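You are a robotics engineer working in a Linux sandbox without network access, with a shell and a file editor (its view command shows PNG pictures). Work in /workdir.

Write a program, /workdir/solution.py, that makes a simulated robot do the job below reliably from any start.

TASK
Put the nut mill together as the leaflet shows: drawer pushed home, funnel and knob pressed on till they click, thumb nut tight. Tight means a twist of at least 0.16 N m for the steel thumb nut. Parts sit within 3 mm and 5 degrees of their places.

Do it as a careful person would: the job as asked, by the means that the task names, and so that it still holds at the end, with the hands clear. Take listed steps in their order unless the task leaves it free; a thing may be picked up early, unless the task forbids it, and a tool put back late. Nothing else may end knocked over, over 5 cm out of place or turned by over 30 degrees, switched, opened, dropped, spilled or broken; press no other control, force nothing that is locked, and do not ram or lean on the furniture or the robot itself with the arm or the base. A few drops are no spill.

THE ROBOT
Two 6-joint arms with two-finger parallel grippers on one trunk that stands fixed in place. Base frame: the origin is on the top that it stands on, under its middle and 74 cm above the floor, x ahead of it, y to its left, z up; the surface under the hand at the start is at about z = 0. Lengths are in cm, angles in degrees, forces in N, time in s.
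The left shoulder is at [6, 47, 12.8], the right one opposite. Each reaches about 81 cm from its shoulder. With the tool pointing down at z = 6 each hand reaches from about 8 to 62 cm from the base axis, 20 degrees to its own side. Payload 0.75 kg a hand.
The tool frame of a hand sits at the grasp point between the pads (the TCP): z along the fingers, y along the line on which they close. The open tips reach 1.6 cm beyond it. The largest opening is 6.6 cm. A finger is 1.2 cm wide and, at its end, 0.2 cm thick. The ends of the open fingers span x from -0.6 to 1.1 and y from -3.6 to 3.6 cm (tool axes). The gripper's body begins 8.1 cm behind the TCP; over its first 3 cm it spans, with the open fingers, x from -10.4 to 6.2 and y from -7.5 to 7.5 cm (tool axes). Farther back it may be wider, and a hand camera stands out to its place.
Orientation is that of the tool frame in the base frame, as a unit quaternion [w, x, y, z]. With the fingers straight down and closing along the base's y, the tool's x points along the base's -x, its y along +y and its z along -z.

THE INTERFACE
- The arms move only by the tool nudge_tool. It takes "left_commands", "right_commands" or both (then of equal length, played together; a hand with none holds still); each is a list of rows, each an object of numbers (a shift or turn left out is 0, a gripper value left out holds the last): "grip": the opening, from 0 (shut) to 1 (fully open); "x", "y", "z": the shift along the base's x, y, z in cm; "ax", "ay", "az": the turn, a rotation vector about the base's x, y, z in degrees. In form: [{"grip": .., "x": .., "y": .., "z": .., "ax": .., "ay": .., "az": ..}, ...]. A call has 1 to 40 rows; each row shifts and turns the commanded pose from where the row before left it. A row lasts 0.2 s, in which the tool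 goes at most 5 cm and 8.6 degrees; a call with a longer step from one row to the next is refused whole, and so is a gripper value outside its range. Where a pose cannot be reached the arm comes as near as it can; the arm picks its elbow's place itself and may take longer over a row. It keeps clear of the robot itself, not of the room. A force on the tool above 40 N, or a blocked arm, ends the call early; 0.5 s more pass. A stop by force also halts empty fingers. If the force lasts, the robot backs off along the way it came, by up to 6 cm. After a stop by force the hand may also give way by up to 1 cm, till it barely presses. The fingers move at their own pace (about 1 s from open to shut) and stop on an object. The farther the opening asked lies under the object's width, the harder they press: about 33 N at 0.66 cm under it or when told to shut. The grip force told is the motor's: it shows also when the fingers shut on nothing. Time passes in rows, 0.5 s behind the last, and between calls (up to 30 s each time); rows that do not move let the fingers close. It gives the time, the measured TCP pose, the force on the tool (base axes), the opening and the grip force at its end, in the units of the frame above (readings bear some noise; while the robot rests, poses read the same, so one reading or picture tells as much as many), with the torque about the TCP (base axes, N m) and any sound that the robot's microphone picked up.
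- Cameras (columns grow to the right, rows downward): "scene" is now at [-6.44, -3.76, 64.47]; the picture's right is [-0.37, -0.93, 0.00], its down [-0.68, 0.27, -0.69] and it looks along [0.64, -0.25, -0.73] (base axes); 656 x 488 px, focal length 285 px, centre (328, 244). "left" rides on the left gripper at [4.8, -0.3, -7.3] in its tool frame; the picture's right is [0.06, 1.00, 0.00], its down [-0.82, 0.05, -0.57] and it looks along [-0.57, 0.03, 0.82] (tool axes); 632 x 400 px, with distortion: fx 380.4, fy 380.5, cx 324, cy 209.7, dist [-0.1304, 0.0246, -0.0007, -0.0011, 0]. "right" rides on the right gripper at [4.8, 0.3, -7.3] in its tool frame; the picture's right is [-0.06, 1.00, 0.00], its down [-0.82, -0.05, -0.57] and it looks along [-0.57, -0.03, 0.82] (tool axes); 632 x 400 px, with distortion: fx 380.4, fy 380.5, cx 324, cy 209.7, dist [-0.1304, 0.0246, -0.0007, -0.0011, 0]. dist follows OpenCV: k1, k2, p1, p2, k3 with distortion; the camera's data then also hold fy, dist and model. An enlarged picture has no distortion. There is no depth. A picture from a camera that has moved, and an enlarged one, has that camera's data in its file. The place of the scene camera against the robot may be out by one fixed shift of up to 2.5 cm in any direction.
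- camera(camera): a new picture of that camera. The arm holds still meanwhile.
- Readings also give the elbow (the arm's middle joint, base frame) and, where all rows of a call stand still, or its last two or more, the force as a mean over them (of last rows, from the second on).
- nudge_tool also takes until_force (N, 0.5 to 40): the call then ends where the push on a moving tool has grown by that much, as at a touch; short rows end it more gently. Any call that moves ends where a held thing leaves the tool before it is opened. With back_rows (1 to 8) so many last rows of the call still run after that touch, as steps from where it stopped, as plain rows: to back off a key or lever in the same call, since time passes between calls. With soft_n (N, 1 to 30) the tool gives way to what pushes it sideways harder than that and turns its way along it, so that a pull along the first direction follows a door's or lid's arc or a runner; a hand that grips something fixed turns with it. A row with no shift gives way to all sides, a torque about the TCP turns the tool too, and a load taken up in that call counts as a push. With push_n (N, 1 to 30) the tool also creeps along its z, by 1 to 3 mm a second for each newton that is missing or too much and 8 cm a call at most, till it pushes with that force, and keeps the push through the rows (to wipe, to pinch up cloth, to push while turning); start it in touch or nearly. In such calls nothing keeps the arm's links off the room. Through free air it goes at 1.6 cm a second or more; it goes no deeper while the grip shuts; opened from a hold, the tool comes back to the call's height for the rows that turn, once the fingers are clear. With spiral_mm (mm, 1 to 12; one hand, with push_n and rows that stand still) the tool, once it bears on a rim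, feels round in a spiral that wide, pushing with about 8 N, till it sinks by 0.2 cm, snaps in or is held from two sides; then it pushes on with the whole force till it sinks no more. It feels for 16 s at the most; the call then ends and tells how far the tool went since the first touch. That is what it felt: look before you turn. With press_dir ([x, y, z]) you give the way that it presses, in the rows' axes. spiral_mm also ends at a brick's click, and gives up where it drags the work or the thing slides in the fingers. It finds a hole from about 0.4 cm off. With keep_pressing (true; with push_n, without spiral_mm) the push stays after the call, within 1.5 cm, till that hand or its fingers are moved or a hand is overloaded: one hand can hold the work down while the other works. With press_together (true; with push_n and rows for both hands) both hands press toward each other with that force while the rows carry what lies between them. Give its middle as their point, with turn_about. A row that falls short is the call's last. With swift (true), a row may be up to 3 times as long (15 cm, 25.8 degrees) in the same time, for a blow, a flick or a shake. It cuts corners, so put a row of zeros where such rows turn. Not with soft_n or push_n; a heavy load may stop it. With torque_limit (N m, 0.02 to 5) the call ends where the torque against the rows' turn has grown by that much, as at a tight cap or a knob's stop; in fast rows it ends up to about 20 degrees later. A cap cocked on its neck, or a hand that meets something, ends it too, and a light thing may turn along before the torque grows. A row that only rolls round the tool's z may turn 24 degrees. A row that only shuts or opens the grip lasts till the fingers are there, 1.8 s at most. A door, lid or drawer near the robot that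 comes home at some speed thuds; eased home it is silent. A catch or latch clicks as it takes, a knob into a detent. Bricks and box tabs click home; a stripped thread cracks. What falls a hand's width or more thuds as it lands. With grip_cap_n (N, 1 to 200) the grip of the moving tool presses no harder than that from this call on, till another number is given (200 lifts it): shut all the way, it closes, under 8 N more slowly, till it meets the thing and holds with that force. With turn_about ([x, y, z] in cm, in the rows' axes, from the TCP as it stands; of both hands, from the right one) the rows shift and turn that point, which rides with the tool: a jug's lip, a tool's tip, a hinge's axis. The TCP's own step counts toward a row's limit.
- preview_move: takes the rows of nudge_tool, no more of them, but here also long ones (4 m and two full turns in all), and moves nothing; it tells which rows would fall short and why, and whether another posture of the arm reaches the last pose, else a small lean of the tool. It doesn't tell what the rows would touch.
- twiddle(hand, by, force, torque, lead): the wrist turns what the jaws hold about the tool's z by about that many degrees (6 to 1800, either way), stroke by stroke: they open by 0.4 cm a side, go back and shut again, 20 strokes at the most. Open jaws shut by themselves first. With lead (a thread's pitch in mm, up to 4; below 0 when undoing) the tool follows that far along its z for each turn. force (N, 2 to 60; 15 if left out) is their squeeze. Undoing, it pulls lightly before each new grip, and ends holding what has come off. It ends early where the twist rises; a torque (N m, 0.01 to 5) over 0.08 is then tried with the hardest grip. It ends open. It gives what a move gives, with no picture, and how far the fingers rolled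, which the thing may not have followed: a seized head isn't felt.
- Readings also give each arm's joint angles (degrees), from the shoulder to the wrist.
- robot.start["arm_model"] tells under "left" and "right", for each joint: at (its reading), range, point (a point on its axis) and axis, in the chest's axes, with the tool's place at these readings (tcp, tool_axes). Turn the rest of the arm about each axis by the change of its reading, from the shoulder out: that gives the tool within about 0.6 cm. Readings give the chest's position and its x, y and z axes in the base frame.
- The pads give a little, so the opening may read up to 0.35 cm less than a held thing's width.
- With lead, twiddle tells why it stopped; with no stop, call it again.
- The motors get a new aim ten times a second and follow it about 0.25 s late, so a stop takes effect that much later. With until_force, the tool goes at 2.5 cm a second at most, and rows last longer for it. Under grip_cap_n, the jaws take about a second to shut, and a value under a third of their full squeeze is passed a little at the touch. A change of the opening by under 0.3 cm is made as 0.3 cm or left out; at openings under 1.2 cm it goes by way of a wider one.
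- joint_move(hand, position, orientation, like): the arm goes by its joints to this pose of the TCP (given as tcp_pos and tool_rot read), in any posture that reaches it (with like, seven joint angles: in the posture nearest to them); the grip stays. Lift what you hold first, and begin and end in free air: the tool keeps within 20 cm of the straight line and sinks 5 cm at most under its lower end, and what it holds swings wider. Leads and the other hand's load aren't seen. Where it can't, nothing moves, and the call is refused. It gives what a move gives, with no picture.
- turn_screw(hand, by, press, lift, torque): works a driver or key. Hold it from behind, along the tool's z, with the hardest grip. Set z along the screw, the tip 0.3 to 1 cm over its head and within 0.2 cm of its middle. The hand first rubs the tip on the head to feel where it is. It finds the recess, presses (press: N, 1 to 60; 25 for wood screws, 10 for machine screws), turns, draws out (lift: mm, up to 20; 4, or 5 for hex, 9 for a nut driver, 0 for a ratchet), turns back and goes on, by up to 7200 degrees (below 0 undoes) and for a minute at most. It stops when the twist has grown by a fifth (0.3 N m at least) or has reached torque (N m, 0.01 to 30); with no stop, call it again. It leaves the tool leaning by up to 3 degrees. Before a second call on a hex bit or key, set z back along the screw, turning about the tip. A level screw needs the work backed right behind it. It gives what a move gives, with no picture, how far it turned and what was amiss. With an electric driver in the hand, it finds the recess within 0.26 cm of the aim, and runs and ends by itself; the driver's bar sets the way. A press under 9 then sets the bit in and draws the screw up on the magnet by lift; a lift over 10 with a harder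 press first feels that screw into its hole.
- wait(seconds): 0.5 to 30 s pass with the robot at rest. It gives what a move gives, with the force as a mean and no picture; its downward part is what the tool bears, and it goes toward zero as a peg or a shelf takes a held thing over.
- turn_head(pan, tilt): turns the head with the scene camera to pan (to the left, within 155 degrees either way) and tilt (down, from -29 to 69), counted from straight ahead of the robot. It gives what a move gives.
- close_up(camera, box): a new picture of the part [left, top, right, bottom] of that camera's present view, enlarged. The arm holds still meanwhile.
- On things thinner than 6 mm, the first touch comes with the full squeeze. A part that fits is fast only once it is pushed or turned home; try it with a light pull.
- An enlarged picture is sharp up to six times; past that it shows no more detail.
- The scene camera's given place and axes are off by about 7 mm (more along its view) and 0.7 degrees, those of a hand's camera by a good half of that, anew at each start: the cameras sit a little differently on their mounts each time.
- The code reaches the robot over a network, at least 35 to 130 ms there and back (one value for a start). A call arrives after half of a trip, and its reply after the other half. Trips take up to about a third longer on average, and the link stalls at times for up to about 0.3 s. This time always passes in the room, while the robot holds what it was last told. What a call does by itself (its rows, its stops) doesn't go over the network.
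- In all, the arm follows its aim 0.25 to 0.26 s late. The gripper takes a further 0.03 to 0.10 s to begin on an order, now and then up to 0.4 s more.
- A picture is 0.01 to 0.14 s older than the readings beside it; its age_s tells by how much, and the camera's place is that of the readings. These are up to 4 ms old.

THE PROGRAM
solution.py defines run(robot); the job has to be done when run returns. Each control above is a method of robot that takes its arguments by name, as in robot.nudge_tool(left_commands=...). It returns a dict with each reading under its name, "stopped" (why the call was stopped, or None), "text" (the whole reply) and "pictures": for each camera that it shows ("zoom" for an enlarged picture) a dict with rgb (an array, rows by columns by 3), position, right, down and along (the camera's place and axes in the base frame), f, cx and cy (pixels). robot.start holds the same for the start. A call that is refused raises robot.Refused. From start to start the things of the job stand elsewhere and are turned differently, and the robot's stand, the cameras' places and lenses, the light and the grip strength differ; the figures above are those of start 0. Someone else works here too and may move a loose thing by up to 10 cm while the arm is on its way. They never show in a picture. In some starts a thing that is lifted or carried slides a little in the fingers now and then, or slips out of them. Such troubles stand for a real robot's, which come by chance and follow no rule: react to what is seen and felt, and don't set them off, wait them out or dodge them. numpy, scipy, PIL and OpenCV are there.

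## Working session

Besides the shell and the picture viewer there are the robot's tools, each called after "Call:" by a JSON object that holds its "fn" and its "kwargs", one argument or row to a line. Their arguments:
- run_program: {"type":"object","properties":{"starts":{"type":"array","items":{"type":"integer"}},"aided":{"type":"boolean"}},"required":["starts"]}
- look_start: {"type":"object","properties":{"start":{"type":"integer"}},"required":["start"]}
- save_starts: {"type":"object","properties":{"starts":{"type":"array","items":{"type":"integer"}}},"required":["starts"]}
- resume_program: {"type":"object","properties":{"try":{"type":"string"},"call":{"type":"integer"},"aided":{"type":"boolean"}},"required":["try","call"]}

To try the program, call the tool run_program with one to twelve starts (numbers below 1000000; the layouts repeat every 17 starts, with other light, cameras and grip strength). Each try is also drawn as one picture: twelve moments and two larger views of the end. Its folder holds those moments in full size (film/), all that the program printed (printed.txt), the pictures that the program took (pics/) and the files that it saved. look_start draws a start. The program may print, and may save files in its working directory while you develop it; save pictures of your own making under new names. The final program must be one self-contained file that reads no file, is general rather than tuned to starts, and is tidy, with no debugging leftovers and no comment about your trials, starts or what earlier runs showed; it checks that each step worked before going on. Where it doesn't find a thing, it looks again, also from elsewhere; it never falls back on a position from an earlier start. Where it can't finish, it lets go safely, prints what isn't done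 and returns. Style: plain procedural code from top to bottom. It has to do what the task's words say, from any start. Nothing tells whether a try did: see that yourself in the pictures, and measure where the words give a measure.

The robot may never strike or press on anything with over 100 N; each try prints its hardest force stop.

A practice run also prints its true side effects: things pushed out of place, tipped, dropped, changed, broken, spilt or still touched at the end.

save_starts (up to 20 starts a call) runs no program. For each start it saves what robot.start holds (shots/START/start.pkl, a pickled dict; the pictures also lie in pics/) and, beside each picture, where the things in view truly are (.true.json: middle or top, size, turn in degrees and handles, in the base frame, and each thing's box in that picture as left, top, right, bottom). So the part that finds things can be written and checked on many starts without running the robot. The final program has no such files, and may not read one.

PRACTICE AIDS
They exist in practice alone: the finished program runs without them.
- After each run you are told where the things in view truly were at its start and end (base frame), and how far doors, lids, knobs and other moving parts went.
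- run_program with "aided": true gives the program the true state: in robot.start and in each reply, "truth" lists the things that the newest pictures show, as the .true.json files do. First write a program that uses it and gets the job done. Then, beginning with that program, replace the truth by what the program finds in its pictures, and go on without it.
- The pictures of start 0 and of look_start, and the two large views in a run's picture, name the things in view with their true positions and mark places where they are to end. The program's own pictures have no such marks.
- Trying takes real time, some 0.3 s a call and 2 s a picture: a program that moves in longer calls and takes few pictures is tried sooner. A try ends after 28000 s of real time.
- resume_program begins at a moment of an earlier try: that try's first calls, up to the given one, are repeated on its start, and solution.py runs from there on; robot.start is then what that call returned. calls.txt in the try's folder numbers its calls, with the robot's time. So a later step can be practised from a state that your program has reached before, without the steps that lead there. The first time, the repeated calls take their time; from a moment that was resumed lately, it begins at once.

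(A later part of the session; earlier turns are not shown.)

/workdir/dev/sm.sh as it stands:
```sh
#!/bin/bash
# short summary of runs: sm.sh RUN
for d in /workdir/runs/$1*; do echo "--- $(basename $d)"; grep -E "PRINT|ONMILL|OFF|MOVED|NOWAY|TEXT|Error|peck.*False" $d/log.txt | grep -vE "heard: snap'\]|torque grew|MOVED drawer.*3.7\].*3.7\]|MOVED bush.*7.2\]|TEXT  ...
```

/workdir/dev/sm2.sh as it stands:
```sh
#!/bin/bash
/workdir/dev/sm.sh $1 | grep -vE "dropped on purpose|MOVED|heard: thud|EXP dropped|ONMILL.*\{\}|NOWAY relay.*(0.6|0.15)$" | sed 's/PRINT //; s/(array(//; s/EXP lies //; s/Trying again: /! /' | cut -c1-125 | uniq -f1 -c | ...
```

```bash
cd /workdir && cp final_a.py solution.py && dev/sm2.sh 057 | grep -v "SEAT knob"; echo; n=$(grep -m1 "===== ring" runs/057_start200/log.txt | cut -d']' -f1 | tr -d '['); awk -F'[][]' -v n=$n '$2>=n && $2<=n+95' runs/057_start200/log.txt | grep -v "  g \| settle" | cut -c1-150 | head -60
```

```text
--- 057_start200
[411] !  in row 5 (right hand): the held thing left the tool.
[428] ! the crank is not where it was.
[690] The nut mill is assembled.
--- 057_start204
[690] The nut mill is assembled.
--- 057_start206
[608] ! the knob is not in its place.
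[616] OFF knob -0.82 1.35 1.75 73.94 20.95 -0.00
[725] The nut mill is assembled.

[240] mill scene True 0.93 780 -0.03 0.01 0.13 o 24
[240] SEAT bush -0.01 sup 0.98 -0.01 -0.03 -0.01 0.05 0.02 -20.00 true ('0.00 0.00 0.00 -72.00', 0) o 25
[240] ===== ring t 417.4 289
[240] take right ring cost 0.0 [84. 51. 46.  1. 84.  9.]
[243] fit_near ring 0.73 695 -0.01 -0.02 -0.10 0.56 o 26
[252]  advance True 3 -0.07 0.11 -0.01 F -1.80 -11.80 -0.20 
[257] grip ring w 5.54 0.76 672 -0.02 -0.00 -0.06 0.04 -0.30 -0.02 o 27
[259] grip ring w 5.54 0.8 668 0.00 -0.00 -0.01 0.00 0.12 0.45 o 28
[260] mill right True 0.86 288 0.09 -0.03 -0.24 o 29
[270]  advance True 9 0.04 -0.07 -0.16 F -1.80 -2.90 -1.40 part z 10.48
[272]  advance True 2 -0.04 0.01 -0.01 F 4.60 3.80 -0.30 part z 9.77
[275]  advance True 3 -0.04 0.04 -0.14 F 1.80 0.90 2.10 part z 8.74
[277]  advance True 2 -0.04 0.06 0.01 F 3.20 3.70 8.20 part z 7.48
[277] peck ring True 0.01
[281] mill scene True 0.96 680 -0.09 0.03 0.24 o 30
[281] SEAT ring 0.06 sup 0.78 0.01 0.01 0.06 0.09 -0.77 -1.65 true ('0.00 0.00 0.03 -180.00', 0) o 31
[281] ===== cone t 481.6 337
[281] take right cone cost 1.0 [ 70.  43.  55.   4.  67. -10.]
[283] fit_near cone 0.84 438 -0.03 -0.16 0.03 -1.42 o 32
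[290]  advance True 4 -0.01 -0.01 -0.32 F -4.80 -12.80 -0.50 
[293] grip cone w 1.99 0.77 365 -0.07 0.01 -0.03 -1.46 -0.35 -6.04 o 33
[295] grip cone w 1.99 0.81 359 0.02 -0.00 -0.05 0.00 -0.44 0.24 o 34
[296] mill right True 0.67 51 0.00 0.00 0.00 o 35
[297]  advance True 0 0.03 -0.01 0.03 F 8.30 9.50 3.50 part z 19.73
[300]  advance True 3 0.02 0.10 -0.01 F 7.70 7.80 3.60 part z 18.84
[306]  advance True 5 0.01 -0.03 -0.10 F 7.40 7.60 1.50 part z 17.85
[321]  advance True 15 -0.06 -0.04 0.01 F 3.90 4.60 12.10 part z 7.71
[321] peck cone True 0.01
[325] mill scene True 0.96 592 0.00 -0.00 -0.01 o 36
[325] SEAT cone -0.02 sup 0.89 -0.01 -0.02 -0.02 0.19 -0.10 -0.30 true ('0.00 0.00 0.00 -180.00', 0) o 37
[325] ===== funnel t 546.3 405
[325] take right funnel cost 0.0 [ 39.  -4. 136. -49.  37.   2.]
[328] fit_near funnel 0.8 726 -0.12 0.03 0.09 0.00 o 38
[333]  advance True 3 -0.02 -0.09 -0.16 F 1.10 1.80 4.50 
```

```bash
cd /workdir && ls runs/056_start200/pics | grep png | tr '\n' ' ' | sed 's/.png//g' | cut -c1-1500; echo; ls runs/056_start206/pics | grep png | tr '\n' ' ' | sed 's/.png//g' | cut -c1-2400; echo; cat dev/ov.py; awk -F'[][]' '$2>=560 && $2<=620' runs/057_start206/log.txt | grep -v " settle" | cut -c1-150 | head -70
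```

```text
000_left 000_right 000_scene 010_scene 011_zoom 012_zoom 013_scene 014_scene 017_right 020_right 023_right 026_right 030_right 033_right 035_right 039_right 042_right 044_right 047_zoom 048_scene 049_scene 050_zoom 051_zoom 052_zoom 053_zoom 054_zoom 056_zoom 057_zoom 058_zoom 059_zoom 060_zoom 061_zoom 062_zoom 063_zoom 068_left 070_left 073_left 077_left 081_left 084_left 086_left 092_right 093_zoom 094_zoom 096_scene 098_zoom 108_zoom 111_zoom 122_zoom 137_zoom 140_zoom 151_zoom 160_zoom 163_zoom 164_right 165_zoom 195_zoom 223_zoom 226_zoom 236_zoom 238_zoom 239_right 274_zoom 278_zoom 286_zoom 288_zoom 289_right 322_zoom 325_zoom 326_zoom 327_scene 328_zoom 329_zoom 330_zoom 331_zoom 332_zoom 333_zoom 334_zoom 336_zoom 344_zoom 346_zoom 347_right 371_zoom 374_zoom 386_zoom 388_zoom 389_right 418_zoom 422_zoom 437_zoom 439_zoom 440_right 472_zoom 489_zoom 492_zoom 504_zoom 506_zoom 507_right 525_zoom 529_zoom 545_zoom 547_zoom 548_right 565_zoom 568_zoom 578_zoom 580_zoom 581_right 603_zoom 606_right 677_zoom 680_zoom 688_zoom 690_zoom 691_right 707_zoom 724_zoom 727_zoom 740_zoom 

000_left 000_right 000_scene 010_scene 011_zoom 012_zoom 013_scene 014_scene 017_right 020_right 023_right 026_right 030_right 033_right 035_right 039_right 042_right 044_right 047_zoom 048_scene 049_scene 050_zoom 051_zoom 052_zoom 053_zoom 054_zoom 056_zoom 057_zoom 058_zoom 059_zoom 060_zoom 061_zoom 065_left 067_left 070_left 074_left 078_left 081_left 083_left 086_scene 088_zoom 101_zoom 103_zoom 115_zoom 128_zoom 130_zoom 131_right 132_zoom 166_zoom 196_zoom 199_zoom 213_zoom 215_zoom 216_right 242_zoom 244_zoom 255_zoom 257_zoom 270_zoom 278_zoom 281_zoom 282_right 316_zoom 319_zoom 335_zoom 336_zoom 337_scene 338_zoom 339_zoom 340_zoom 341_zoom 342_zoom 343_zoom 344_zoom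 345_zoom 346_zoom 349_zoom 364_zoom 366_zoom 381_zoom 395_zoom 397_zoom 398_right 420_zoom 423_zoom 424_zoom 425_scene 426_zoom 427_zoom 428_zoom 429_zoom 430_zoom 431_zoom 432_zoom 433_zoom 434_zoom 435_zoom 436_zoom 437_zoom 438_zoom 439_zoom 443_right 444_zoom 445_zoom 446_zoom 447_zoom 448_zoom 451_right 452_zoom 453_zoom 454_zoom 455_zoom 457_zoom 458_zoom 461_right 462_zoom 463_zoom 464_zoom 465_zoom 466_zoom 470_right 471_zoom 472_zoom 473_zoom 475_scene 477_zoom 491_zoom 493_zoom 508_zoom 509_zoom 510_scene 511_zoom 512_zoom 513_zoom 514_zoom 515_zoom 516_zoom 517_zoom 518_zoom 519_zoom 520_zoom 521_zoom 522_zoom 523_zoom 524_zoom 527_right 528_zoom 529_zoom 530_zoom 532_zoom 533_zoom 534_zoom 535_zoom 538_right 539_zoom 540_zoom 541_zoom 542_zoom 543_zoom 547_right 548_zoom 550_scene 552_zoom 560_zoom 562_zoom 576_zoom 593_zoom 595_zoom 609_zoom 619_zoom 621_zoom 622_right 652_zoom 655_zoom 666_zoom 668_zoom 669_right 705_zoom 722_zoom 725_zoom 733_zoom 736_zoom 737_right 764_zoom 767_zoom 775_zoom 777_zoom 778_right 798_zoom 801_zoom 810_zoom 812_zoom 813_right 838_zoom 841_right 916_zoom 919_zoom 932_zoom 934_zoom 935_right 950_zoom 966_zoom 967_zoom 

import sys,cv2,numpy as np,glob
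# usage: ov.py rundir cols scale ids...   (o-number overlays, or pNNN for pics/NNN_*.png, fN for film)
d,cols,sc=glob.glob('/workdir/runs/'+sys.argv[1]+'*')[0],int(sys.argv[2]),float(sys.argv[3]); ims=[]
for a in sys.argv[4:]:
    if '-' in a: ids=range(int(a.split('-')[0]),int(a.split('-')[1])+1)
    else: ids=[a]
    for i in ids:
        f=d+'/o%03d.jpg'%int(i) if str(i)[0].isdigit() else glob.glob(d+'/pics/%03d_*.png'%int(i[1:]))[0] if i[0]=='p' else sorted(glob.glob(d+'/film/*'))[int(i[1:])]
        im=cv2.imread(f)
        if im is not None: ims.append(cv2.resize(im,None,fx=sc,fy=sc,interpolation=cv2.INTER_AREA if sc<1 else cv2.INTER_CUBIC))
w=max(i.shape[1] for i in ims); h=max(i.shape[0] for i in ims)
W=np.zeros((h*((len(ims)+cols-1)//cols),w*cols,3),np.uint8)
for k,i in enumerate(ims): W[k//cols*h:k//cols*h+i.shape[0],k%cols*w:k%cols*w+i.shape[1]]=i
cv2.imwrite('/workdir/pics/a.png',W)
[560]  roll True -30 0.14 -0.05 -0.00 18.84 F 7.10 8.10 1.80 2.86
[561]  roll True -29 0.24 -0.06 -0.01 18.84 F 9.40 9.80 4.60 2.86
[562]  roll True -28 0.26 -0.06 -0.01 18.84 F 7.10 7.20 0.40 2.86
[563]  roll True -26 0.27 -0.06 -0.01 18.84 F 8.20 9.10 3.50 2.86
[564]  roll True -25 0.3 -0.06 -0.01 18.84 F 2.10 2.90 -0.80 2.86
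[565]  roll True -24 0.34 -0.06 -0.01 18.84 F 6.90 8.10 0.40 2.86
[566]  roll True -22 0.37 -0.07 -0.01 18.84 F -0.30 -1.60 -3.80 2.86
[567]  roll True -20 0.35 -0.07 -0.01 18.84 F 3.80 4.30 0.90 2.86
[568]  roll True -19 0.36 -0.07 -0.01 18.84 F 4.40 3.90 0.30 2.86
[569]  roll True -17 0.31 -0.07 -0.01 18.84 F 4.00 4.50 0.20 2.86
[570]  roll True -16 0.46 -0.08 -0.05 18.84 F 5.40 4.60 0.40 2.86
[571]  roll True -15 0.5 -0.10 -0.08 18.84 F 3.20 2.20 0.40 2.86
[575] mill scene True 0.9 679 -0.02 0.01 -0.03 o 67
[575] SEAT nut 0.05 sup 0.97 -0.00 -0.00 0.05 1.15 -1.09 -99.99 true ('0.00 0.04 0.00 29.00', 0) o 68
[575] ===== knob t 963.3 807
[575] take right knob cost 0.0 [67. 47. 54. -2. 77. -6.]
[578] fit_near knob 0.91 176 0.01 -0.62 0.08 0.00 o 69
[587]  advance True 3 -0.09 -0.21 -0.29 F -2.60 -6.20 1.40 
[591] grip knob w 2.52 0.97 144 -0.07 0.02 -0.16 -0.24 -23.07 0.02 o 70
[593] grip knob w 2.52 0.86 155 0.00 -0.00 -0.03 -0.12 -2.26 -0.01 o 71
[594] crank right 1.0 6 0.02 -0.32 -0.04 0.29 4.44 0.63 o 72
[595]   g -0.11 -0.05 0.34 z 19.29 F 2 0 3 w 2.52
[596]   g 0.08 0.02 -0.07 z 18.73 F -0 -2 2 w 2.52
[596]  advance True 1 0.08 0.02 -0.12 F -0.30 -1.80 1.60 part z 17.55
[597]   g 0.02 -0.04 0.15 z 18.63 F 2 1 4 w 2.52
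[598]   g 0.02 -0.00 -0.33 z 18.06 F 5 4 3 w 2.52
[598]  advance True 2 0.01 -0.03 0.06 F 5.30 3.50 3.20 part z 16.88
[599]   g -0.01 -0.09 -0.17 z 17.69 F 0 -0 3 w 2.52
[600]   g -0.02 -0.03 -0.21 z 17.28 F 1 -1 4 w 2.52
[601]   g -0.02 -0.10 -0.12 z 16.96 F 2 0 7 w 2.52
[601]  advance True 3 -0.02 -0.13 -0.14 F 1.90 0.20 6.80 part z 15.78
[602]   g -0.04 -0.07 0.09 z 16.81 F 6 3 14 w 2.52
[603]   g -0.09 -0.16 0.12 z 16.68 F 5 0 16 w 2.51
[604]   g -0.01 0.01 -0.09 z 16.73 F 3 0 5 w 2.51
[604]  advance False 3 -0.13 -0.28 0.32 F 3.30 0.10 5.10 part z 15.55
[604] peck knob True 0.35
[605] MOVED knob [35.0, -25.5, 17.0] [27.9, -29.3, 1.7] tilt 4
[605] nudge_tool TEXT None ['heard: thud']
[606] MOVED knob [27.9, -29.3, 1.7] [30.2, -28.5, 1.2] tilt 74
[608] mill scene True 0.9 677 -0.00 -0.00 0.00 o 73
[608] crank scene 0.58 254 0.01 -0.31 -0.04 0.52 4.28 6.56 o 74
[608] SEAT knob 1.28 sup 0.53 -0.05 0.80 1.12 0.29 0.31 26.57 true ('3.78 -5.37 -16.31 -147.00', 74) o 75
[608] PRINT Trying again: the knob is not in its place.
[611] mill scene True 0.91 681 0.00 -0.00 0.00 o 76
[612] mill scene True 0.9 681 -0.00 0.00 -0.00 o 77
[612] crank scene 0.56 283 -0.00 -0.29 -0.03 0.53 4.16 6.29 o 78
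[612] SEAT knob None sup 0.53 -0.05 0.80 1.12 0.29 0.31 26.57 true ('3.78 -5.37 -16.31 -147.00', 74) o 79
[616] spot scene 614 cpu 3 ['knob 0.95@616(28,-30)'] missing [] o 80
[616] OFF knob -0.82 1.35 1.75 73.94 20.95 -0.00
[616] clutter 2936 o 81
[616] ===== knob t 1017.9 862
[616] relay knob right 10.61 -9.80 128 margin 0.6
[616] take right knob cost 6.0 [ 60.  -2. 145. -59.  34. -41.]
[619] fit_near knob 0.92 228 -0.09 0.02 0.07 0.27 o 82
```

```bash
cd /workdir; md5sum solution.py final_a.py; wc -l solution.py; ls runs | tail -5; grep -n "open(\|np.load\|pickle\|truth\|imwrite\|\.save" solution.py | head; python3 -m py_compile solution.py && echo ok
```

```text
2c04926256a50c74e360155d56ba0b09  solution.py
2c04926256a50c74e360155d56ba0b09  final_a.py
2390 solution.py
056_start210
056_start211
057_start200
057_start204
057_start206
ok
```

```bash
cd /workdir; for d in runs/056_*; do echo "== $d"; cat $d/printed.txt | head -30; done
```

```text
== runs/056_start200
Trying again: the ring is not in its place.
The nut mill is assembled.
== runs/056_start201
The nut mill is assembled.
== runs/056_start202
Trying again: the ring is not where it was.
The nut mill is assembled.
== runs/056_start203
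Trying again: the nut is not in the hand.
Trying again: the left arm was stopped: stopped in row 6 (left hand): the held thing left the tool; the commanded pose is now the measured one.
Trying again: the ring needs another hold.
Trying again: the ring needs another hold.
Trying again: the right arm was stopped: stopped in row 7 (right hand): the held thing left the tool; the commanded pose is now the measured one.
The nut mill is assembled.
== runs/056_start204
The nut mill is assembled.
== runs/056_start205
The nut mill is assembled.
== runs/056_start206
Trying again: the left arm was stopped: stopped in row 6 (left hand): the held thing left the tool; the commanded pose is now the measured one.
Trying again: the cone is not in its place.
Trying again: the cone is out of reach.
The nut mill is assembled.
== runs/056_start207
Trying again: the right arm was stopped: stopped in row 9 (right hand): the held thing left the tool; the commanded pose is now the measured one.
The nut mill is assembled.
== runs/056_start208
The nut mill is assembled.
== runs/056_start209
Trying again: the ring is not where it was.
The nut mill is assembled.
== runs/056_start210
Trying again: the knob is not where it was.
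Trying again: the right arm was stopped: stopped in row 5 (right hand): the held thing left the tool; the commanded pose is now the measured one.
Trying again: the right arm was stopped: stopped in row 6 (right hand): the held thing left the tool; the commanded pose is now the measured one.
Trying again: the right arm was stopped: stopped in row 6 (right hand): the held thing left the tool; the commanded pose is now the measured one.
The nut mill is assembled.
== runs/056_start211
The nut mill is assembled.
```

Call:
{"fn": "run_program", "kwargs": {
  "starts": [212,213,214,215,216,217,218,219,220,221,222,223]
}}

```text
start 212: the program ran to its end; ended at 1061 s after 664 calls; force stops 0; side effects: none; picture: runs/058_start212/film.png
truly, at the start (base frame, cm): red mill body middle [28.8, -13.3, 9.2], turned -87.0 degrees; wooden mill drawer middle [16.2, 4.5, 2.3], turned 95.0 degrees; toothed ring middle [32.1, 1.0, 1.5], turned 83.0 degrees; brass bush middle [16.4, 14.5, 0.5], turned 53.0 degrees; grinding cone middle [30.2, 9.4, 4.3], turned 39.0 degrees; iron crank middle [27.1, -28.8, 1.1], turned -90.0 degrees; black washer middle [25.2, -40.2, 0.4], turned 157.0 degrees; cream feed funnel middle [38.5, -35.8, 3.2], turned 111.0 degrees; wooden crank knob middle [9.7, -15.4, 1.6], turned 137.0 degrees; steel thumb nut middle [8.1, -31.3, 0.8], turned 116.0 degrees; green hopper lid middle [24.5, 23.0, 1.6], turned 90.0 degrees; leaflet middle [56.9, -17.0, 13.3], turned -90.0 degrees; hopper middle [39.5, 33.0, 3.9], turned 90.0 degrees; green portion slide middle [24.5, 35.3, 1.6], turned 0.0 degrees
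truly, at the end (base frame, cm): red mill body middle [28.8, -13.3, 9.2], turned -87.0 degrees; wooden mill drawer middle [30.7, -13.2, 3.7], turned -87.0 degrees; toothed ring middle [32.7, -13.2, 9.0], turned 92.0 degrees; grinding cone middle [32.7, -13.1, 12.0], turned 2.0 degrees; iron crank middle [32.9, -17.3, 15.8], turned -88.0 degrees; black washer middle [32.8, -13.2, 16.8], turned -176.0 degrees; cream feed funnel middle [32.7, -13.1, 10.7], turned 109.0 degrees; wooden crank knob middle [33.1, -21.8, 16.9], turned 111.0 degrees; steel thumb nut middle [32.7, -13.1, 18.0], turned 79.0 degrees; long sleeve middle [41.0, 46.5, 5.6], turned 90.0 degrees; steel spout middle [33.7, 42.7, 2.0], turned 90.0 degrees; hopper middle [39.5, 33.0, 3.9], turned 90.0 degrees; green portion slide middle [24.5, 35.3, 1.6], turned 0.0 degrees; filler base middle [22.5, 55.5, 8.7], turned -90.0 degrees; peg board middle [41.0, 55.5, 1.5], turned -90.0 degrees; leaflet middle [56.9, 55.5, 13.3], turned -90.0 degrees
The nut mill is assembled.

start 213: the program ran to its end; ended at 1084 s after 648 calls; force stops 0; side effects: none; picture: runs/058_start213/film.png
truly, at the start (base frame, cm): red mill body middle [34.4, -21.2, 9.2], turned -99.0 degrees; wooden mill drawer middle [28.5, 0.4, 2.3], turned 46.0 degrees; toothed ring middle [44.7, -5.1, 1.5], turned -103.0 degrees; brass bush middle [15.6, -13.6, 0.5], turned -22.0 degrees; grinding cone middle [41.1, 10.5, 4.3], turned -83.0 degrees; iron crank middle [29.8, -37.3, 1.1], turned -9.0 degrees; black washer middle [19.6, -12.5, 0.4], turned -86.0 degrees; cream feed funnel middle [43.0, -39.7, 3.2], turned 92.0 degrees; wooden crank knob middle [18.1, -32.8, 1.6], turned -126.0 degrees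; steel thumb nut middle [18.2, -26.6, 0.8], turned -147.0 degrees; green hopper lid middle [29.5, 18.0, 1.6], turned 90.0 degrees; hopper middle [44.5, 28.0, 3.9], turned 90.0 degrees; green portion slide middle [29.5, 30.3, 1.6], turned 0.0 degrees; leaflet middle [61.6, -23.3, 13.3], turned -89.0 degrees; steel spout middle [38.7, 37.7, 2.0], turned 90.0 degrees
truly, at the end (base frame, cm): red mill body middle [34.5, -21.2, 9.2], turned -99.0 degrees; wooden mill drawer middle [36.4, -21.5, 3.7], turned -99.0 degrees; toothed ring middle [38.3, -21.8, 9.0], turned 81.0 degrees; brass bush middle [38.3, -21.8, 7.2], turned -59.0 degrees; grinding cone middle [38.3, -21.8, 12.0], turned 171.0 degrees; iron crank middle [37.7, -25.9, 15.8], turned -99.0 degrees; black washer middle [38.4, -21.8, 16.8], turned -118.0 degrees; cream feed funnel middle [38.3, -21.8, 10.7], turned 97.0 degrees; wooden crank knob middle [37.0, -30.3, 16.9], turned -142.0 degrees; steel thumb nut middle [38.3, -21.8, 18.0], turned -175.0 degrees; long sleeve middle [46.0, 41.5, 5.6], turned 90.0 degrees; filler base middle [27.5, 50.5, 8.7], turned -90.0 degrees; steel spout middle [38.7, 37.7, 2.0], turned 90.0 degrees; long sleeve middle [46.0, 59.5, 5.6], turned 90.0 degrees; green portion slide middle [29.5, 30.3, 1.6], turned 0.0 degrees; peg board middle [46.0, 50.5, 1.5], turned -90.0 degrees
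Trying again: the drawer is not where it was.
The nut mill is assembled.

start 214: the program ran to its end; ended at 1071 s after 626 calls; force stops 0; side effects: none; picture: runs/058_start214/film.png
truly, at the start (base frame, cm): red mill body middle [31.4, -18.1, 9.2], turned -91.0 degrees; wooden mill drawer middle [21.8, 6.5, 2.3], turned -27.0 degrees; toothed ring middle [42.6, 14.2, 1.5], turned 177.0 degrees; grinding cone middle [37.3, -5.0, 4.3], turned 0.0 degrees; iron crank middle [46.8, -47.4, 1.1], turned -71.0 degrees; black washer middle [21.7, -50.0, 0.4], turned 48.0 degrees; cream feed funnel middle [44.7, -33.3, 3.2], turned 90.0 degrees; wooden crank knob middle [27.5, -43.2, 1.6], turned 78.0 degrees; steel thumb nut middle [33.1, -34.7, 0.8], turned -26.0 degrees; long sleeve middle [46.0, 46.5, 5.6], turned 90.0 degrees; steel spout middle [38.7, 42.7, 2.0], turned 90.0 degrees; hopper middle [44.5, 33.0, 3.9], turned 90.0 degrees; long sleeve middle [46.0, 64.5, 5.6], turned 90.0 degrees; peg board middle [46.0, 55.5, 1.5], turned -90.0 degrees; leaflet middle [61.8, 55.5, 13.3], turned -90.0 degrees; green portion slide middle [29.5, 35.3, 1.6], turned 0.0 degrees
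truly, at the end (base frame, cm): red mill body middle [31.4, -18.1, 9.2], turned -91.0 degrees; wooden mill drawer middle [33.3, -18.2, 3.7], turned -91.0 degrees; toothed ring middle [35.3, -18.2, 9.0], turned 89.0 degrees; brass bush middle [35.3, -18.1, 7.2], turned -10.0 degrees; grinding cone middle [35.3, -18.2, 12.0], turned -2.0 degrees; iron crank middle [35.2, -22.3, 15.8], turned -92.0 degrees; black washer middle [35.4, -18.2, 16.8], turned 103.0 degrees; cream feed funnel middle [35.3, -18.2, 10.7], turned 134.0 degrees; wooden crank knob middle [35.0, -26.8, 16.9], turned 108.0 degrees; steel thumb nut middle [35.3, -18.2, 18.0], turned -28.0 degrees; long sleeve middle [46.0, 46.5, 5.6], turned 90.0 degrees; steel spout middle [38.7, 42.7, 2.0], turned 90.0 degrees; filler base middle [27.5, 55.5, 8.7], turned -90.0 degrees; green portion slide middle [29.5, 35.3, 1.6], turned 0.0 degrees; hopper middle [44.5, 33.0, 3.9], turned 90.0 degrees; long sleeve middle [46.0, 64.5, 5.6], turned 90.0 degrees
The nut mill is assembled.

start 215: the program ran to its end; ended at 1055 s after 646 calls; force stops 0; side effects: none; picture: runs/058_start215/film.png
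truly, at the start (base frame, cm): red mill body middle [31.3, -10.2, 9.2], turned -77.0 degrees; wooden mill drawer middle [20.3, 9.6, 2.3], turned -99.0 degrees; toothed ring middle [46.9, 9.3, 1.5], turned -10.0 degrees; brass bush middle [47.0, -10.2, 0.5], turned -85.0 degrees; grinding cone middle [39.4, 9.3, 4.3], turned 45.0 degrees; iron crank middle [29.1, -31.7, 1.1], turned 28.0 degrees; black washer middle [25.1, -40.5, 0.4], turned -119.0 degrees; cream feed funnel middle [44.4, -31.0, 3.2], turned 91.0 degrees; wooden crank knob middle [18.5, -29.9, 1.6], turned -22.0 degrees; steel thumb nut middle [44.5, -42.3, 0.8], turned -38.0 degrees; green hopper lid middle [29.5, 23.0, 1.6], turned 90.0 degrees; leaflet middle [61.9, -17.0, 13.3], turned -90.0 degrees; hopper middle [44.5, 33.0, 3.9], turned 90.0 degrees; green portion slide middle [29.5, 35.3, 1.6], turned 0.0 degrees
truly, at the end (base frame, cm): red mill body middle [31.3, -10.2, 9.2], turned -77.0 degrees; wooden mill drawer middle [33.3, -9.8, 3.7], turned -77.0 degrees; toothed ring middle [35.2, -9.3, 9.0], turned -77.0 degrees; brass bush middle [35.2, -9.3, 7.2], turned -73.0 degrees; grinding cone middle [35.2, -9.3, 12.0], turned -77.0 degrees; iron crank middle [36.1, -13.3, 15.8], turned -77.0 degrees; black washer middle [35.2, -9.4, 16.8], turned -72.0 degrees; cream feed funnel middle [35.2, -9.3, 10.7], turned 104.0 degrees; wooden crank knob middle [37.1, -17.7, 16.9], turned -21.0 degrees; steel thumb nut middle [35.2, -9.3, 18.0], turned 13.0 degrees; long sleeve middle [46.0, 46.5, 5.6], turned 90.0 degrees; steel spout middle [38.7, 42.7, 2.0], turned 90.0 degrees; filler base middle [27.5, 55.5, 8.7], turned -90.0 degrees; green portion slide middle [29.5, 35.3, 1.6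], turned 0.0 degrees; hopper middle [44.5, 33.0, 3.9], turned 90.0 degrees; long sleeve middle [46.0, 64.5, 5.6], turned 90.0 degrees
The nut mill is assembled.

start 216: the program ran to its end; ended at 1264 s after 774 calls; force stops 0; side effects: none; picture: runs/058_start216/film.png
truly, at the start (base frame, cm): red mill body middle [33.2, -18.1, 9.2], turned -89.0 degrees; wooden mill drawer middle [21.2, 2.2, 2.3], turned -173.0 degrees; toothed ring middle [43.6, -3.0, 1.5], turned -95.0 degrees; brass bush middle [37.6, 11.0, 0.5], turned 136.0 degrees; grinding cone middle [43.9, 18.0, 4.3], turned 19.0 degrees; iron crank middle [47.7, -46.7, 1.1], turned -175.0 degrees; black washer middle [48.4, -12.9, 0.4], turned -111.0 degrees; cream feed funnel middle [42.0, -35.8, 3.2], turned 82.0 degrees; wooden crank knob middle [48.1, -22.0, 1.6], turned -130.0 degrees; steel thumb nut middle [14.0, -35.0, 0.8], turned 77.0 degrees; green hopper lid middle [29.5, 23.0, 1.6], turned 90.0 degrees; leaflet middle [61.9, -17.0, 13.3], turned -90.0 degrees; hopper middle [44.5, 33.0, 3.9], turned 90.0 degrees; green portion slide middle [29.5, 35.3, 1.6], turned 0.0 degrees
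truly, at the end (base frame, cm): red mill body middle [33.2, -18.1, 9.2], turned -89.0 degrees; wooden mill drawer middle [35.1, -18.1, 3.7], turned -89.0 degrees; toothed ring middle [37.0, -18.0, 9.0], turned -90.0 degrees; grinding cone middle [37.1, -18.0, 12.0], turned -89.0 degrees; iron crank middle [37.1, -22.1, 15.8], turned -89.0 degrees; black washer middle [37.1, -18.1, 16.8], turned 122.0 degrees; cream feed funnel middle [37.1, -18.0, 10.7], turned 79.0 degrees; wooden crank knob middle [37.2, -26.6, 16.9], turned -140.0 degrees; steel thumb nut middle [37.1, -18.0, 18.0], turned 78.0 degrees; long sleeve middle [46.0, 46.5, 5.6], turned 90.0 degrees; steel spout middle [38.7, 42.7, 2.0], turned 90.0 degrees; filler base middle [27.5, 55.5, 8.7], turned -90.0 degrees; green portion slide middle [29.5, 35.3, 1.6], turned 0.0 degrees; hopper middle [44.5, 33.0, 3.9], turned 90.0 degrees; long sleeve middle [46.0, 64.5, 5.6], turned 90.0 degrees; peg board middle [46.0, 55.5, 1.5], turned -90.0 degrees
Trying again: the ring is not in the hand.
The nut mill is assembled.

start 217: the program ran to its end; ended at 1029 s after 634 calls; force stops 0; side effects: none; picture: runs/058_start217/film.png
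truly, at the start (base frame, cm): red mill body middle [32.1, -17.0, 9.2], turned -90.0 degrees; wooden mill drawer middle [31.1, -1.7, 2.3], turned -84.0 degrees; toothed ring middle [44.0, -3.7, 1.5], turned -84.0 degrees; brass bush middle [18.6, 3.1, 0.5], turned -56.0 degrees; grinding cone middle [25.5, 9.2, 4.3], turned -131.0 degrees; iron crank middle [26.0, -36.7, 1.1], turned 138.0 degrees; black washer middle [13.3, -10.0, 0.4], turned -127.0 degrees; cream feed funnel middle [42.1, -35.1, 3.2], turned 2.0 degrees; wooden crank knob middle [7.0, -20.0, 1.6], turned 151.0 degrees; steel thumb nut middle [47.3, -21.8, 0.8], turned 125.0 degrees; green hopper lid middle [29.5, 23.0, 1.6], turned 90.0 degrees; leaflet middle [61.8, -18.7, 13.3], turned -91.0 degrees; hopper middle [44.5, 33.0, 3.9], turned 90.0 degrees; green portion slide middle [29.5, 35.3, 1.6], turned 0.0 degrees
truly, at the end (base frame, cm): red mill body middle [32.1, -17.0, 9.2], turned -90.0 degrees; wooden mill drawer middle [34.1, -16.9, 3.7], turned -90.0 degrees; toothed ring middle [36.0, -17.0, 9.0], turned -91.0 degrees; grinding cone middle [36.0, -17.0, 12.0], turned -179.0 degrees; iron crank middle [36.0, -21.1, 15.8], turned -89.0 degrees; black washer middle [36.0, -17.0, 16.8], turned -134.0 degrees; cream feed funnel middle [36.0, -17.0, 10.7], turned -2.0 degrees; wooden crank knob middle [36.1, -25.6, 16.9], turned 95.0 degrees; steel thumb nut middle [36.0, -17.0, 18.0], turned 155.0 degrees; long sleeve middle [46.0, 46.5, 5.6], turned 90.0 degrees; steel spout middle [38.7, 42.7, 2.0], turned 90.0 degrees; filler base middle [27.5, 55.5, 8.7], turned -90.0 degrees; green portion slide middle [29.5, 35.3, 1.6], turned 0.0 degrees; hopper middle [44.5, 33.0, 3.9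], turned 90.0 degrees; long sleeve middle [46.0, 64.5, 5.6], turned 90.0 degrees; peg board middle [46.0, 55.5, 1.5], turned -90.0 degrees
The nut mill is assembled.

start 218: the program ran to its end; ended at 1165 s after 701 calls; force stops 0; side effects: none; picture: runs/058_start218/film.png
truly, at the start (base frame, cm): red mill body middle [32.9, -17.8, 9.2], turned -88.0 degrees; wooden mill drawer middle [18.2, 1.3, 2.3], turned -115.0 degrees; toothed ring middle [45.5, 4.0, 1.5], turned -32.0 degrees; grinding cone middle [41.2, 12.0, 4.3], turned -20.0 degrees; iron crank middle [11.9, -17.3, 1.1], turned -76.0 degrees; black washer middle [47.9, -17.6, 0.4], turned 35.0 degrees; cream feed funnel middle [38.6, -39.1, 3.2], turned 100.0 degrees; wooden crank knob middle [23.5, -51.2, 1.6], turned 80.0 degrees; steel thumb nut middle [28.0, -37.2, 0.8], turned -135.0 degrees; green hopper lid middle [29.5, 23.0, 1.6], turned 90.0 degrees; leaflet middle [61.9, -17.0, 13.3], turned -90.0 degrees; hopper middle [44.5, 33.0, 3.9], turned 90.0 degrees; green portion slide middle [29.5, 35.3, 1.6], turned 0.0 degrees
truly, at the end (base frame, cm): red mill body middle [32.9, -17.8, 9.2], turned -88.0 degrees; wooden mill drawer middle [34.9, -17.7, 3.7], turned -88.0 degrees; toothed ring middle [36.8, -17.7, 9.0], turned -87.0 degrees; brass bush middle [36.8, -17.6, 7.2], turned -16.0 degrees; grinding cone middle [36.9, -17.6, 12.0], turned -88.0 degrees; iron crank middle [37.1, -21.7, 15.8], turned -88.0 degrees; black washer middle [36.9, -17.7, 16.8], turned 17.0 degrees; cream feed funnel middle [36.8, -17.6, 10.7], turned 117.0 degrees; wooden crank knob middle [37.2, -26.3, 16.9], turned 73.0 degrees; steel thumb nut middle [36.8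, -17.6, 18.0], turned -113.0 degrees; long sleeve middle [46.0, 46.5, 5.6], turned 90.0 degrees; steel spout middle [38.7, 42.7, 2.0], turned 90.0 degrees; filler base middle [27.5, 55.5, 8.7], turned -90.0 degrees; green portion slide middle [29.5, 35.3, 1.6], turned 0.0 degrees; hopper middle [44.5, 33.0, 3.9], turned 90.0 degrees; long sleeve middle [46.0, 64.5, 5.6], turned 90.0 degrees
The nut mill is assembled.

start 219: the program ran to its end; ended at 1105 s after 684 calls; force stops 0; side effects: none; picture: runs/058_start219/film.png
truly, at the start (base frame, cm): red mill body middle [29.7, -17.0, 9.2], turned -90.0 degrees; wooden mill drawer middle [25.1, 1.7, 2.3], turned -118.0 degrees; toothed ring middle [45.7, -5.1, 1.5], turned 92.0 degrees; brass bush middle [41.3, 19.7, 0.5], turned -163.0 degrees; grinding cone middle [38.0, 11.8, 4.3], turned 161.0 degrees; iron crank middle [28.7, -36.7, 1.1], turned 79.0 degrees; black washer middle [46.4, -14.5, 0.4], turned -157.0 degrees; cream feed funnel middle [43.8, -33.1, 3.2], turned 94.0 degrees; wooden crank knob middle [11.5, -27.7, 1.6], turned -52.0 degrees; steel thumb nut middle [37.1, -45.0, 0.8], turned 131.0 degrees; green hopper lid middle [29.5, 23.0, 1.6], turned 90.0 degrees; leaflet middle [62.1, -20.6, 13.3], turned -90.0 degrees; hopper middle [44.5, 33.0, 3.9], turned 90.0 degrees; green portion slide middle [29.5, 35.3, 1.6], turned 0.0 degrees
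truly, at the end (base frame, cm): red mill body middle [29.7, -17.0, 9.2], turned -90.0 degrees; wooden mill drawer middle [31.6, -17.0, 3.7], turned -90.0 degrees; toothed ring middle [33.5, -17.0, 9.0], turned 90.0 degrees; grinding cone middle [33.6, -16.9, 12.0], turned 90.0 degrees; iron crank middle [33.6, -21.1, 15.8], turned -90.0 degrees; black washer middle [33.6, -17.0, 16.8], turned -155.0 degrees; cream feed funnel middle [33.6, -16.9, 10.7], turned 138.0 degrees; wooden crank knob middle [33.6, -25.6, 16.9], turned -84.0 degrees; steel thumb nut middle [33.6, -16.9, 18.0], turned 177.0 degrees; long sleeve middle [46.0, 46.5, 5.6], turned 90.0 degrees; steel spout middle [38.7, 42.7, 2.0], turned 90.0 degrees; filler base middle [27.5, 55.5, 8.7], turned -90.0 degrees; green portion slide middle [29.5, 35.3, 1.6], turned 0.0 degrees; hopper middle [44.5, 33.0, 3.9], turned 90.0 degrees; peg board middle [46.0, 55.5, 1.5], turned -90.0 degrees; leaflet middle [61.8, 55.5, 13.3], turned -90.0 degrees
Trying again: the nut is not where it was.
The nut mill is assembled.

start 220: the program ran to its end; ended at 1119 s after 700 calls; force stops 0; side effects: none; picture: runs/058_start220/film.png
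truly, at the start (base frame, cm): red mill body middle [31.6, -17.6, 9.2], turned -87.0 degrees; wooden mill drawer middle [21.4, 6.3, 2.3], turned 69.0 degrees; toothed ring middle [33.9, 5.2, 1.5], turned -91.0 degrees; brass bush middle [41.6, 10.0, 0.5], turned 83.0 degrees; grinding cone middle [43.7, -3.6, 4.3], turned 22.0 degrees; iron crank middle [2.3, -28.6, 1.1], turned 113.0 degrees; black washer middle [21.0, -32.7, 0.4], turned 153.0 degrees; cream feed funnel middle [40.0, -39.7, 3.2], turned 159.0 degrees; wooden crank knob middle [24.7, -45.5, 1.6], turned 141.0 degrees; steel thumb nut middle [47.1, -17.6, 0.8], turned 4.0 degrees; long sleeve middle [46.0, 46.5, 5.6], turned 90.0 degrees; steel spout middle [38.7, 42.7, 2.0], turned 90.0 degrees; filler base middle [27.5, 55.5, 8.7], turned -90.0 degrees; green portion slide middle [29.5, 35.3, 1.6], turned 0.0 degrees; hopper middle [44.5, 33.0, 3.9], turned 90.0 degrees; long sleeve middle [46.0, 64.5, 5.6], turned 90.0 degrees
truly, at the end (base frame, cm): red mill body middle [31.6, -17.6, 9.2], turned -87.0 degrees; wooden mill drawer middle [33.6, -17.6, 3.7], turned -87.0 degrees; toothed ring middle [35.5, -17.4, 9.0], turned -87.0 degrees; brass bush middle [35.5, -17.4, 7.2], turned -16.0 degrees; grinding cone middle [35.5, -17.4, 12.0], turned 3.0 degrees; iron crank middle [35.8, -21.5, 15.8], turned -87.0 degrees; black washer middle [35.6, -17.4, 16.8], turned 172.0 degrees; cream feed funnel middle [35.5, -17.4, 10.7], turned 178.0 degrees; wooden crank knob middle [36.1, -26.0, 16.9], turned 173.0 degrees; steel thumb nut middle [35.5, -17.4, 18.0], turned 27.0 degrees; long sleeve middle [46.0, 46.5, 5.6], turned 90.0 degrees; steel spout middle [38.7, 42.7, 2.0], turned 90.0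 degrees; green portion slide middle [29.5, 35.3, 1.6], turned 0.0 degrees; hopper middle [44.5, 33.0, 3.9], turned 90.0 degrees; filler base middle [27.5, 55.5, 8.7], turned -90.0 degrees; green hopper lid middle [29.5, 23.0, 1.6], turned 90.0 degrees
The nut mill is assembled.

start 221: the program ran to its end; ended at 1064 s after 661 calls; force stops 0; side effects: none; picture: runs/058_start221/film.png
truly, at the start (base frame, cm): red mill body middle [33.6, -17.5, 9.2], turned -94.0 degrees; wooden mill drawer middle [28.9, 3.1, 2.3], turned -100.0 degrees; toothed ring middle [47.5, 10.5, 1.5], turned -2.0 degrees; brass bush middle [32.3, 13.6, 0.5], turned -131.0 degrees; grinding cone middle [37.2, 14.9, 4.3], turned -84.0 degrees; iron crank middle [25.3, -36.6, 1.1], turned -56.0 degrees; black washer middle [43.5, -4.6, 0.4], turned -29.0 degrees; cream feed funnel middle [40.2, -34.2, 3.2], turned 100.0 degrees; wooden crank knob middle [39.2, -48.7, 1.6], turned 163.0 degrees; steel thumb nut middle [19.1, -26.2, 0.8], turned -89.0 degrees; green hopper lid middle [29.5, 23.0, 1.6], turned 90.0 degrees; leaflet middle [61.5, -15.9, 13.3], turned -89.0 degrees; hopper middle [44.5, 33.0, 3.9], turned 90.0 degrees; green portion slide middle [29.5, 35.3, 1.6], turned 0.0 degrees; steel spout middle [38.7, 42.7, 2.0], turned 90.0 degrees
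truly, at the end (base frame, cm): red mill body middle [33.6, -17.5, 9.2], turned -94.0 degrees; wooden mill drawer middle [35.6, -17.6, 3.7], turned -94.0 degrees; toothed ring middle [37.5, -17.8, 9.0], turned -94.0 degrees; grinding cone middle [37.5, -17.8, 12.0], turned 86.0 degrees; iron crank middle [37.3, -21.9, 15.8], turned -94.0 degrees; black washer middle [37.5, -17.9, 16.8], turned 6.0 degrees; cream feed funnel middle [37.5, -17.8, 10.7], turned 96.0 degrees; wooden crank knob middle [37.0, -26.4, 16.9], turned -149.0 degrees; steel thumb nut middle [37.5, -17.8, 18.0], turned -109.0 degrees; long sleeve middle [46.0, 46.5, 5.6], turned 90.0 degrees; steel spout middle [38.7, 42.7, 2.0], turned 90.0 degrees; filler base middle [27.5, 55.5, 8.7], turned -90.0 degrees; green portion slide middle [29.5, 35.3, 1.6], turned 0.0 degrees; hopper middle [44.5, 33.0, 3.9], turned 90.0 degrees; long sleeve middle [46.0, 64.5, 5.6], turned 90.0 degrees; peg board middle [46.0, 55.5, 1.5], turned -90.0 degrees
Trying again: the knob is not in the hand.
The nut mill is assembled.

start 222: the program ran to its end; ended at 1173 s after 697 calls; force stops 0; side effects: none; picture: runs/058_start222/film.png
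truly, at the start (base frame, cm): red mill body middle [32.1, -17.0, 9.2], turned -90.0 degrees; wooden mill drawer middle [18.5, 2.3, 2.3], turned -122.0 degrees; toothed ring middle [49.3, 12.0, 1.5], turned 171.0 degrees; brass bush middle [39.4, 0.1, 0.5], turned 114.0 degrees; grinding cone middle [14.8, -10.9, 4.3], turned 179.0 degrees; iron crank middle [46.9, -15.4, 1.1], turned 89.0 degrees; black washer middle [4.2, -32.4, 0.4], turned 139.0 degrees; cream feed funnel middle [36.5, -33.2, 3.2], turned 90.0 degrees; wooden crank knob middle [33.3, -48.3, 1.6], turned -88.0 degrees; steel thumb nut middle [11.8, -16.8, 0.8], turned 129.0 degrees; long sleeve middle [46.0, 46.5, 5.6], turned 90.0 degrees; steel spout middle [38.7, 42.7, 2.0], turned 90.0 degrees; hopper middle [44.5, 33.0, 3.9], turned 90.0 degrees; peg board middle [46.0, 55.5, 1.5], turned -90.0 degrees; green portion slide middle [29.5, 35.3, 1.6], turned 0.0 degrees; long sleeve middle [46.0, 64.5, 5.6], turned 90.0 degrees
truly, at the end (base frame, cm): red mill body middle [32.1, -17.0, 9.2], turned -90.0 degrees; wooden mill drawer middle [34.0, -17.1, 3.7], turned -90.0 degrees; toothed ring middle [36.0, -17.0, 9.0], turned 90.0 degrees; brass bush middle [36.1, -17.0, 7.2], turned -15.0 degrees; grinding cone middle [36.0, -17.0, 12.0], turned 180.0 degrees; iron crank middle [36.0, -21.1, 15.8], turned -90.0 degrees; black washer middle [36.1, -17.0, 16.8], turned 114.0 degrees; cream feed funnel middle [36.0, -17.0, 10.7], turned 88.0 degrees; wooden crank knob middle [36.0, -25.7, 16.9], turned -59.0 degrees; steel thumb nut middle [36.0, -17.0, 18.0], turned 107.0 degrees; long sleeve middle [46.0, 46.5, 5.6], turned 90.0 degrees; steel spout middle [38.7, 42.7, 2.0], turned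 90.0 degrees; filler base middle [27.5, 55.5, 8.7], turned -90.0 degrees; green portion slide middle [29.5, 35.3, 1.6], turned 0.0 degrees; hopper middle [44.5, 33.0, 3.9], turned 90.0 degrees; peg board middle [46.0, 55.5, 1.5], turned -90.0 degrees
The nut mill is assembled.

start 223: the program ran to its end; ended at 1069 s after 665 calls; force stops 0; side effects: none; picture: runs/058_start223/film.png
truly, at the start (base frame, cm): red mill body middle [32.1, -16.2, 9.2], turned -93.0 degrees; wooden mill drawer middle [15.1, 4.4, 2.3], turned 177.0 degrees; toothed ring middle [38.3, 11.2, 1.5], turned 21.0 degrees; brass bush middle [46.4, -11.1, 0.5], turned 135.0 degrees; grinding cone middle [46.0, 16.8, 4.3], turned 15.0 degrees; iron crank middle [21.3, -34.1, 1.1], turned 97.0 degrees; black washer middle [35.8, -0.2, 0.4], turned -89.0 degrees; cream feed funnel middle [42.8, -37.7, 3.2], turned -164.0 degrees; wooden crank knob middle [11.5, -15.2, 1.6], turned 119.0 degrees; steel thumb nut middle [33.7, -49.4, 0.8], turned -30.0 degrees; green hopper lid middle [29.5, 23.0, 1.6], turned 90.0 degrees; hopper middle [44.5, 33.0, 3.9], turned 90.0 degrees; leaflet middle [61.4, -20.8, 13.3], turned -90.0 degrees; green portion slide middle [29.5, 35.3, 1.6], turned 0.0 degrees; steel spout middle [38.7, 42.7, 2.0], turned 90.0 degrees
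truly, at the end (base frame, cm): red mill body middle [32.1, -16.2, 9.2], turned -93.0 degrees; wooden mill drawer middle [34.1, -16.4, 3.7], turned -93.0 degrees; toothed ring middle [36.0, -16.3, 9.0], turned -92.0 degrees; brass bush middle [36.0, -16.3, 7.2], turned 160.0 degrees; grinding cone middle [36.0, -16.4, 12.0], turned -93.0 degrees; iron crank middle [35.9, -20.5, 15.8], turned -93.0 degrees; black washer middle [36.1, -16.4, 16.8], turned -97.0 degrees; cream feed funnel middle [36.0, -16.4, 10.7], turned -155.0 degrees; wooden crank knob middle [35.7, -25.0, 16.9], turned 26.0 degrees; steel thumb nut middle [36.0, -16.4, 18.0], turned 7.0 degrees; long sleeve middle [46.0, 46.5, 5.6], turned 90.0 degrees; steel spout middle [38.7, 42.7, 2.0], turned 90.0 degrees; green portion slide middle [29.5, 35.3, 1.6], turned 0.0 degrees; hopper middle [44.5, 33.0, 3.9], turned 90.0 degrees; filler base middle [27.5, 55.5, 8.7], turned -90.0 degrees; green hopper lid middle [29.5, 23.0, 1.6], turned 90.0 degrees
Trying again: the left arm was stopped: stopped in row 4 (left hand): the held thing left the tool; the commanded pose is now the measured one.
The nut mill is assembled.
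```

```bash
cd /workdir; ls runs/058_start223 | head; cat dev/endt.py | head -40; python3 dev/endt.py 058 2>&1 | tail -20
```

```text
calls.txt
film
film.png
pics
printed.txt
solution.py
import pickle,zlib,glob,sys,numpy as np
sys.path.insert(0,'/workdir')
for run in sys.argv[1:]:
  for r in sorted(glob.glob('/workdir/runs/%s_*'%run)):
    fs=sorted(glob.glob(r+'/v*.pkz'))
    if not fs: continue
    t=pickle.loads(zlib.decompress(open(fs[-1],'rb').read()))['truth']
    print(r.split('/')[-1],' '.join('%s %.1f t%s|'%(n,t[n]['foot_top_z'][0],t[n]['tilt']) for n in ('drawer','bush','ring','cone','funnel','crank','washer','nut','knob') if n in t),'dyaw',t['crank']['yaw']-t['mill']['yaw'])
```

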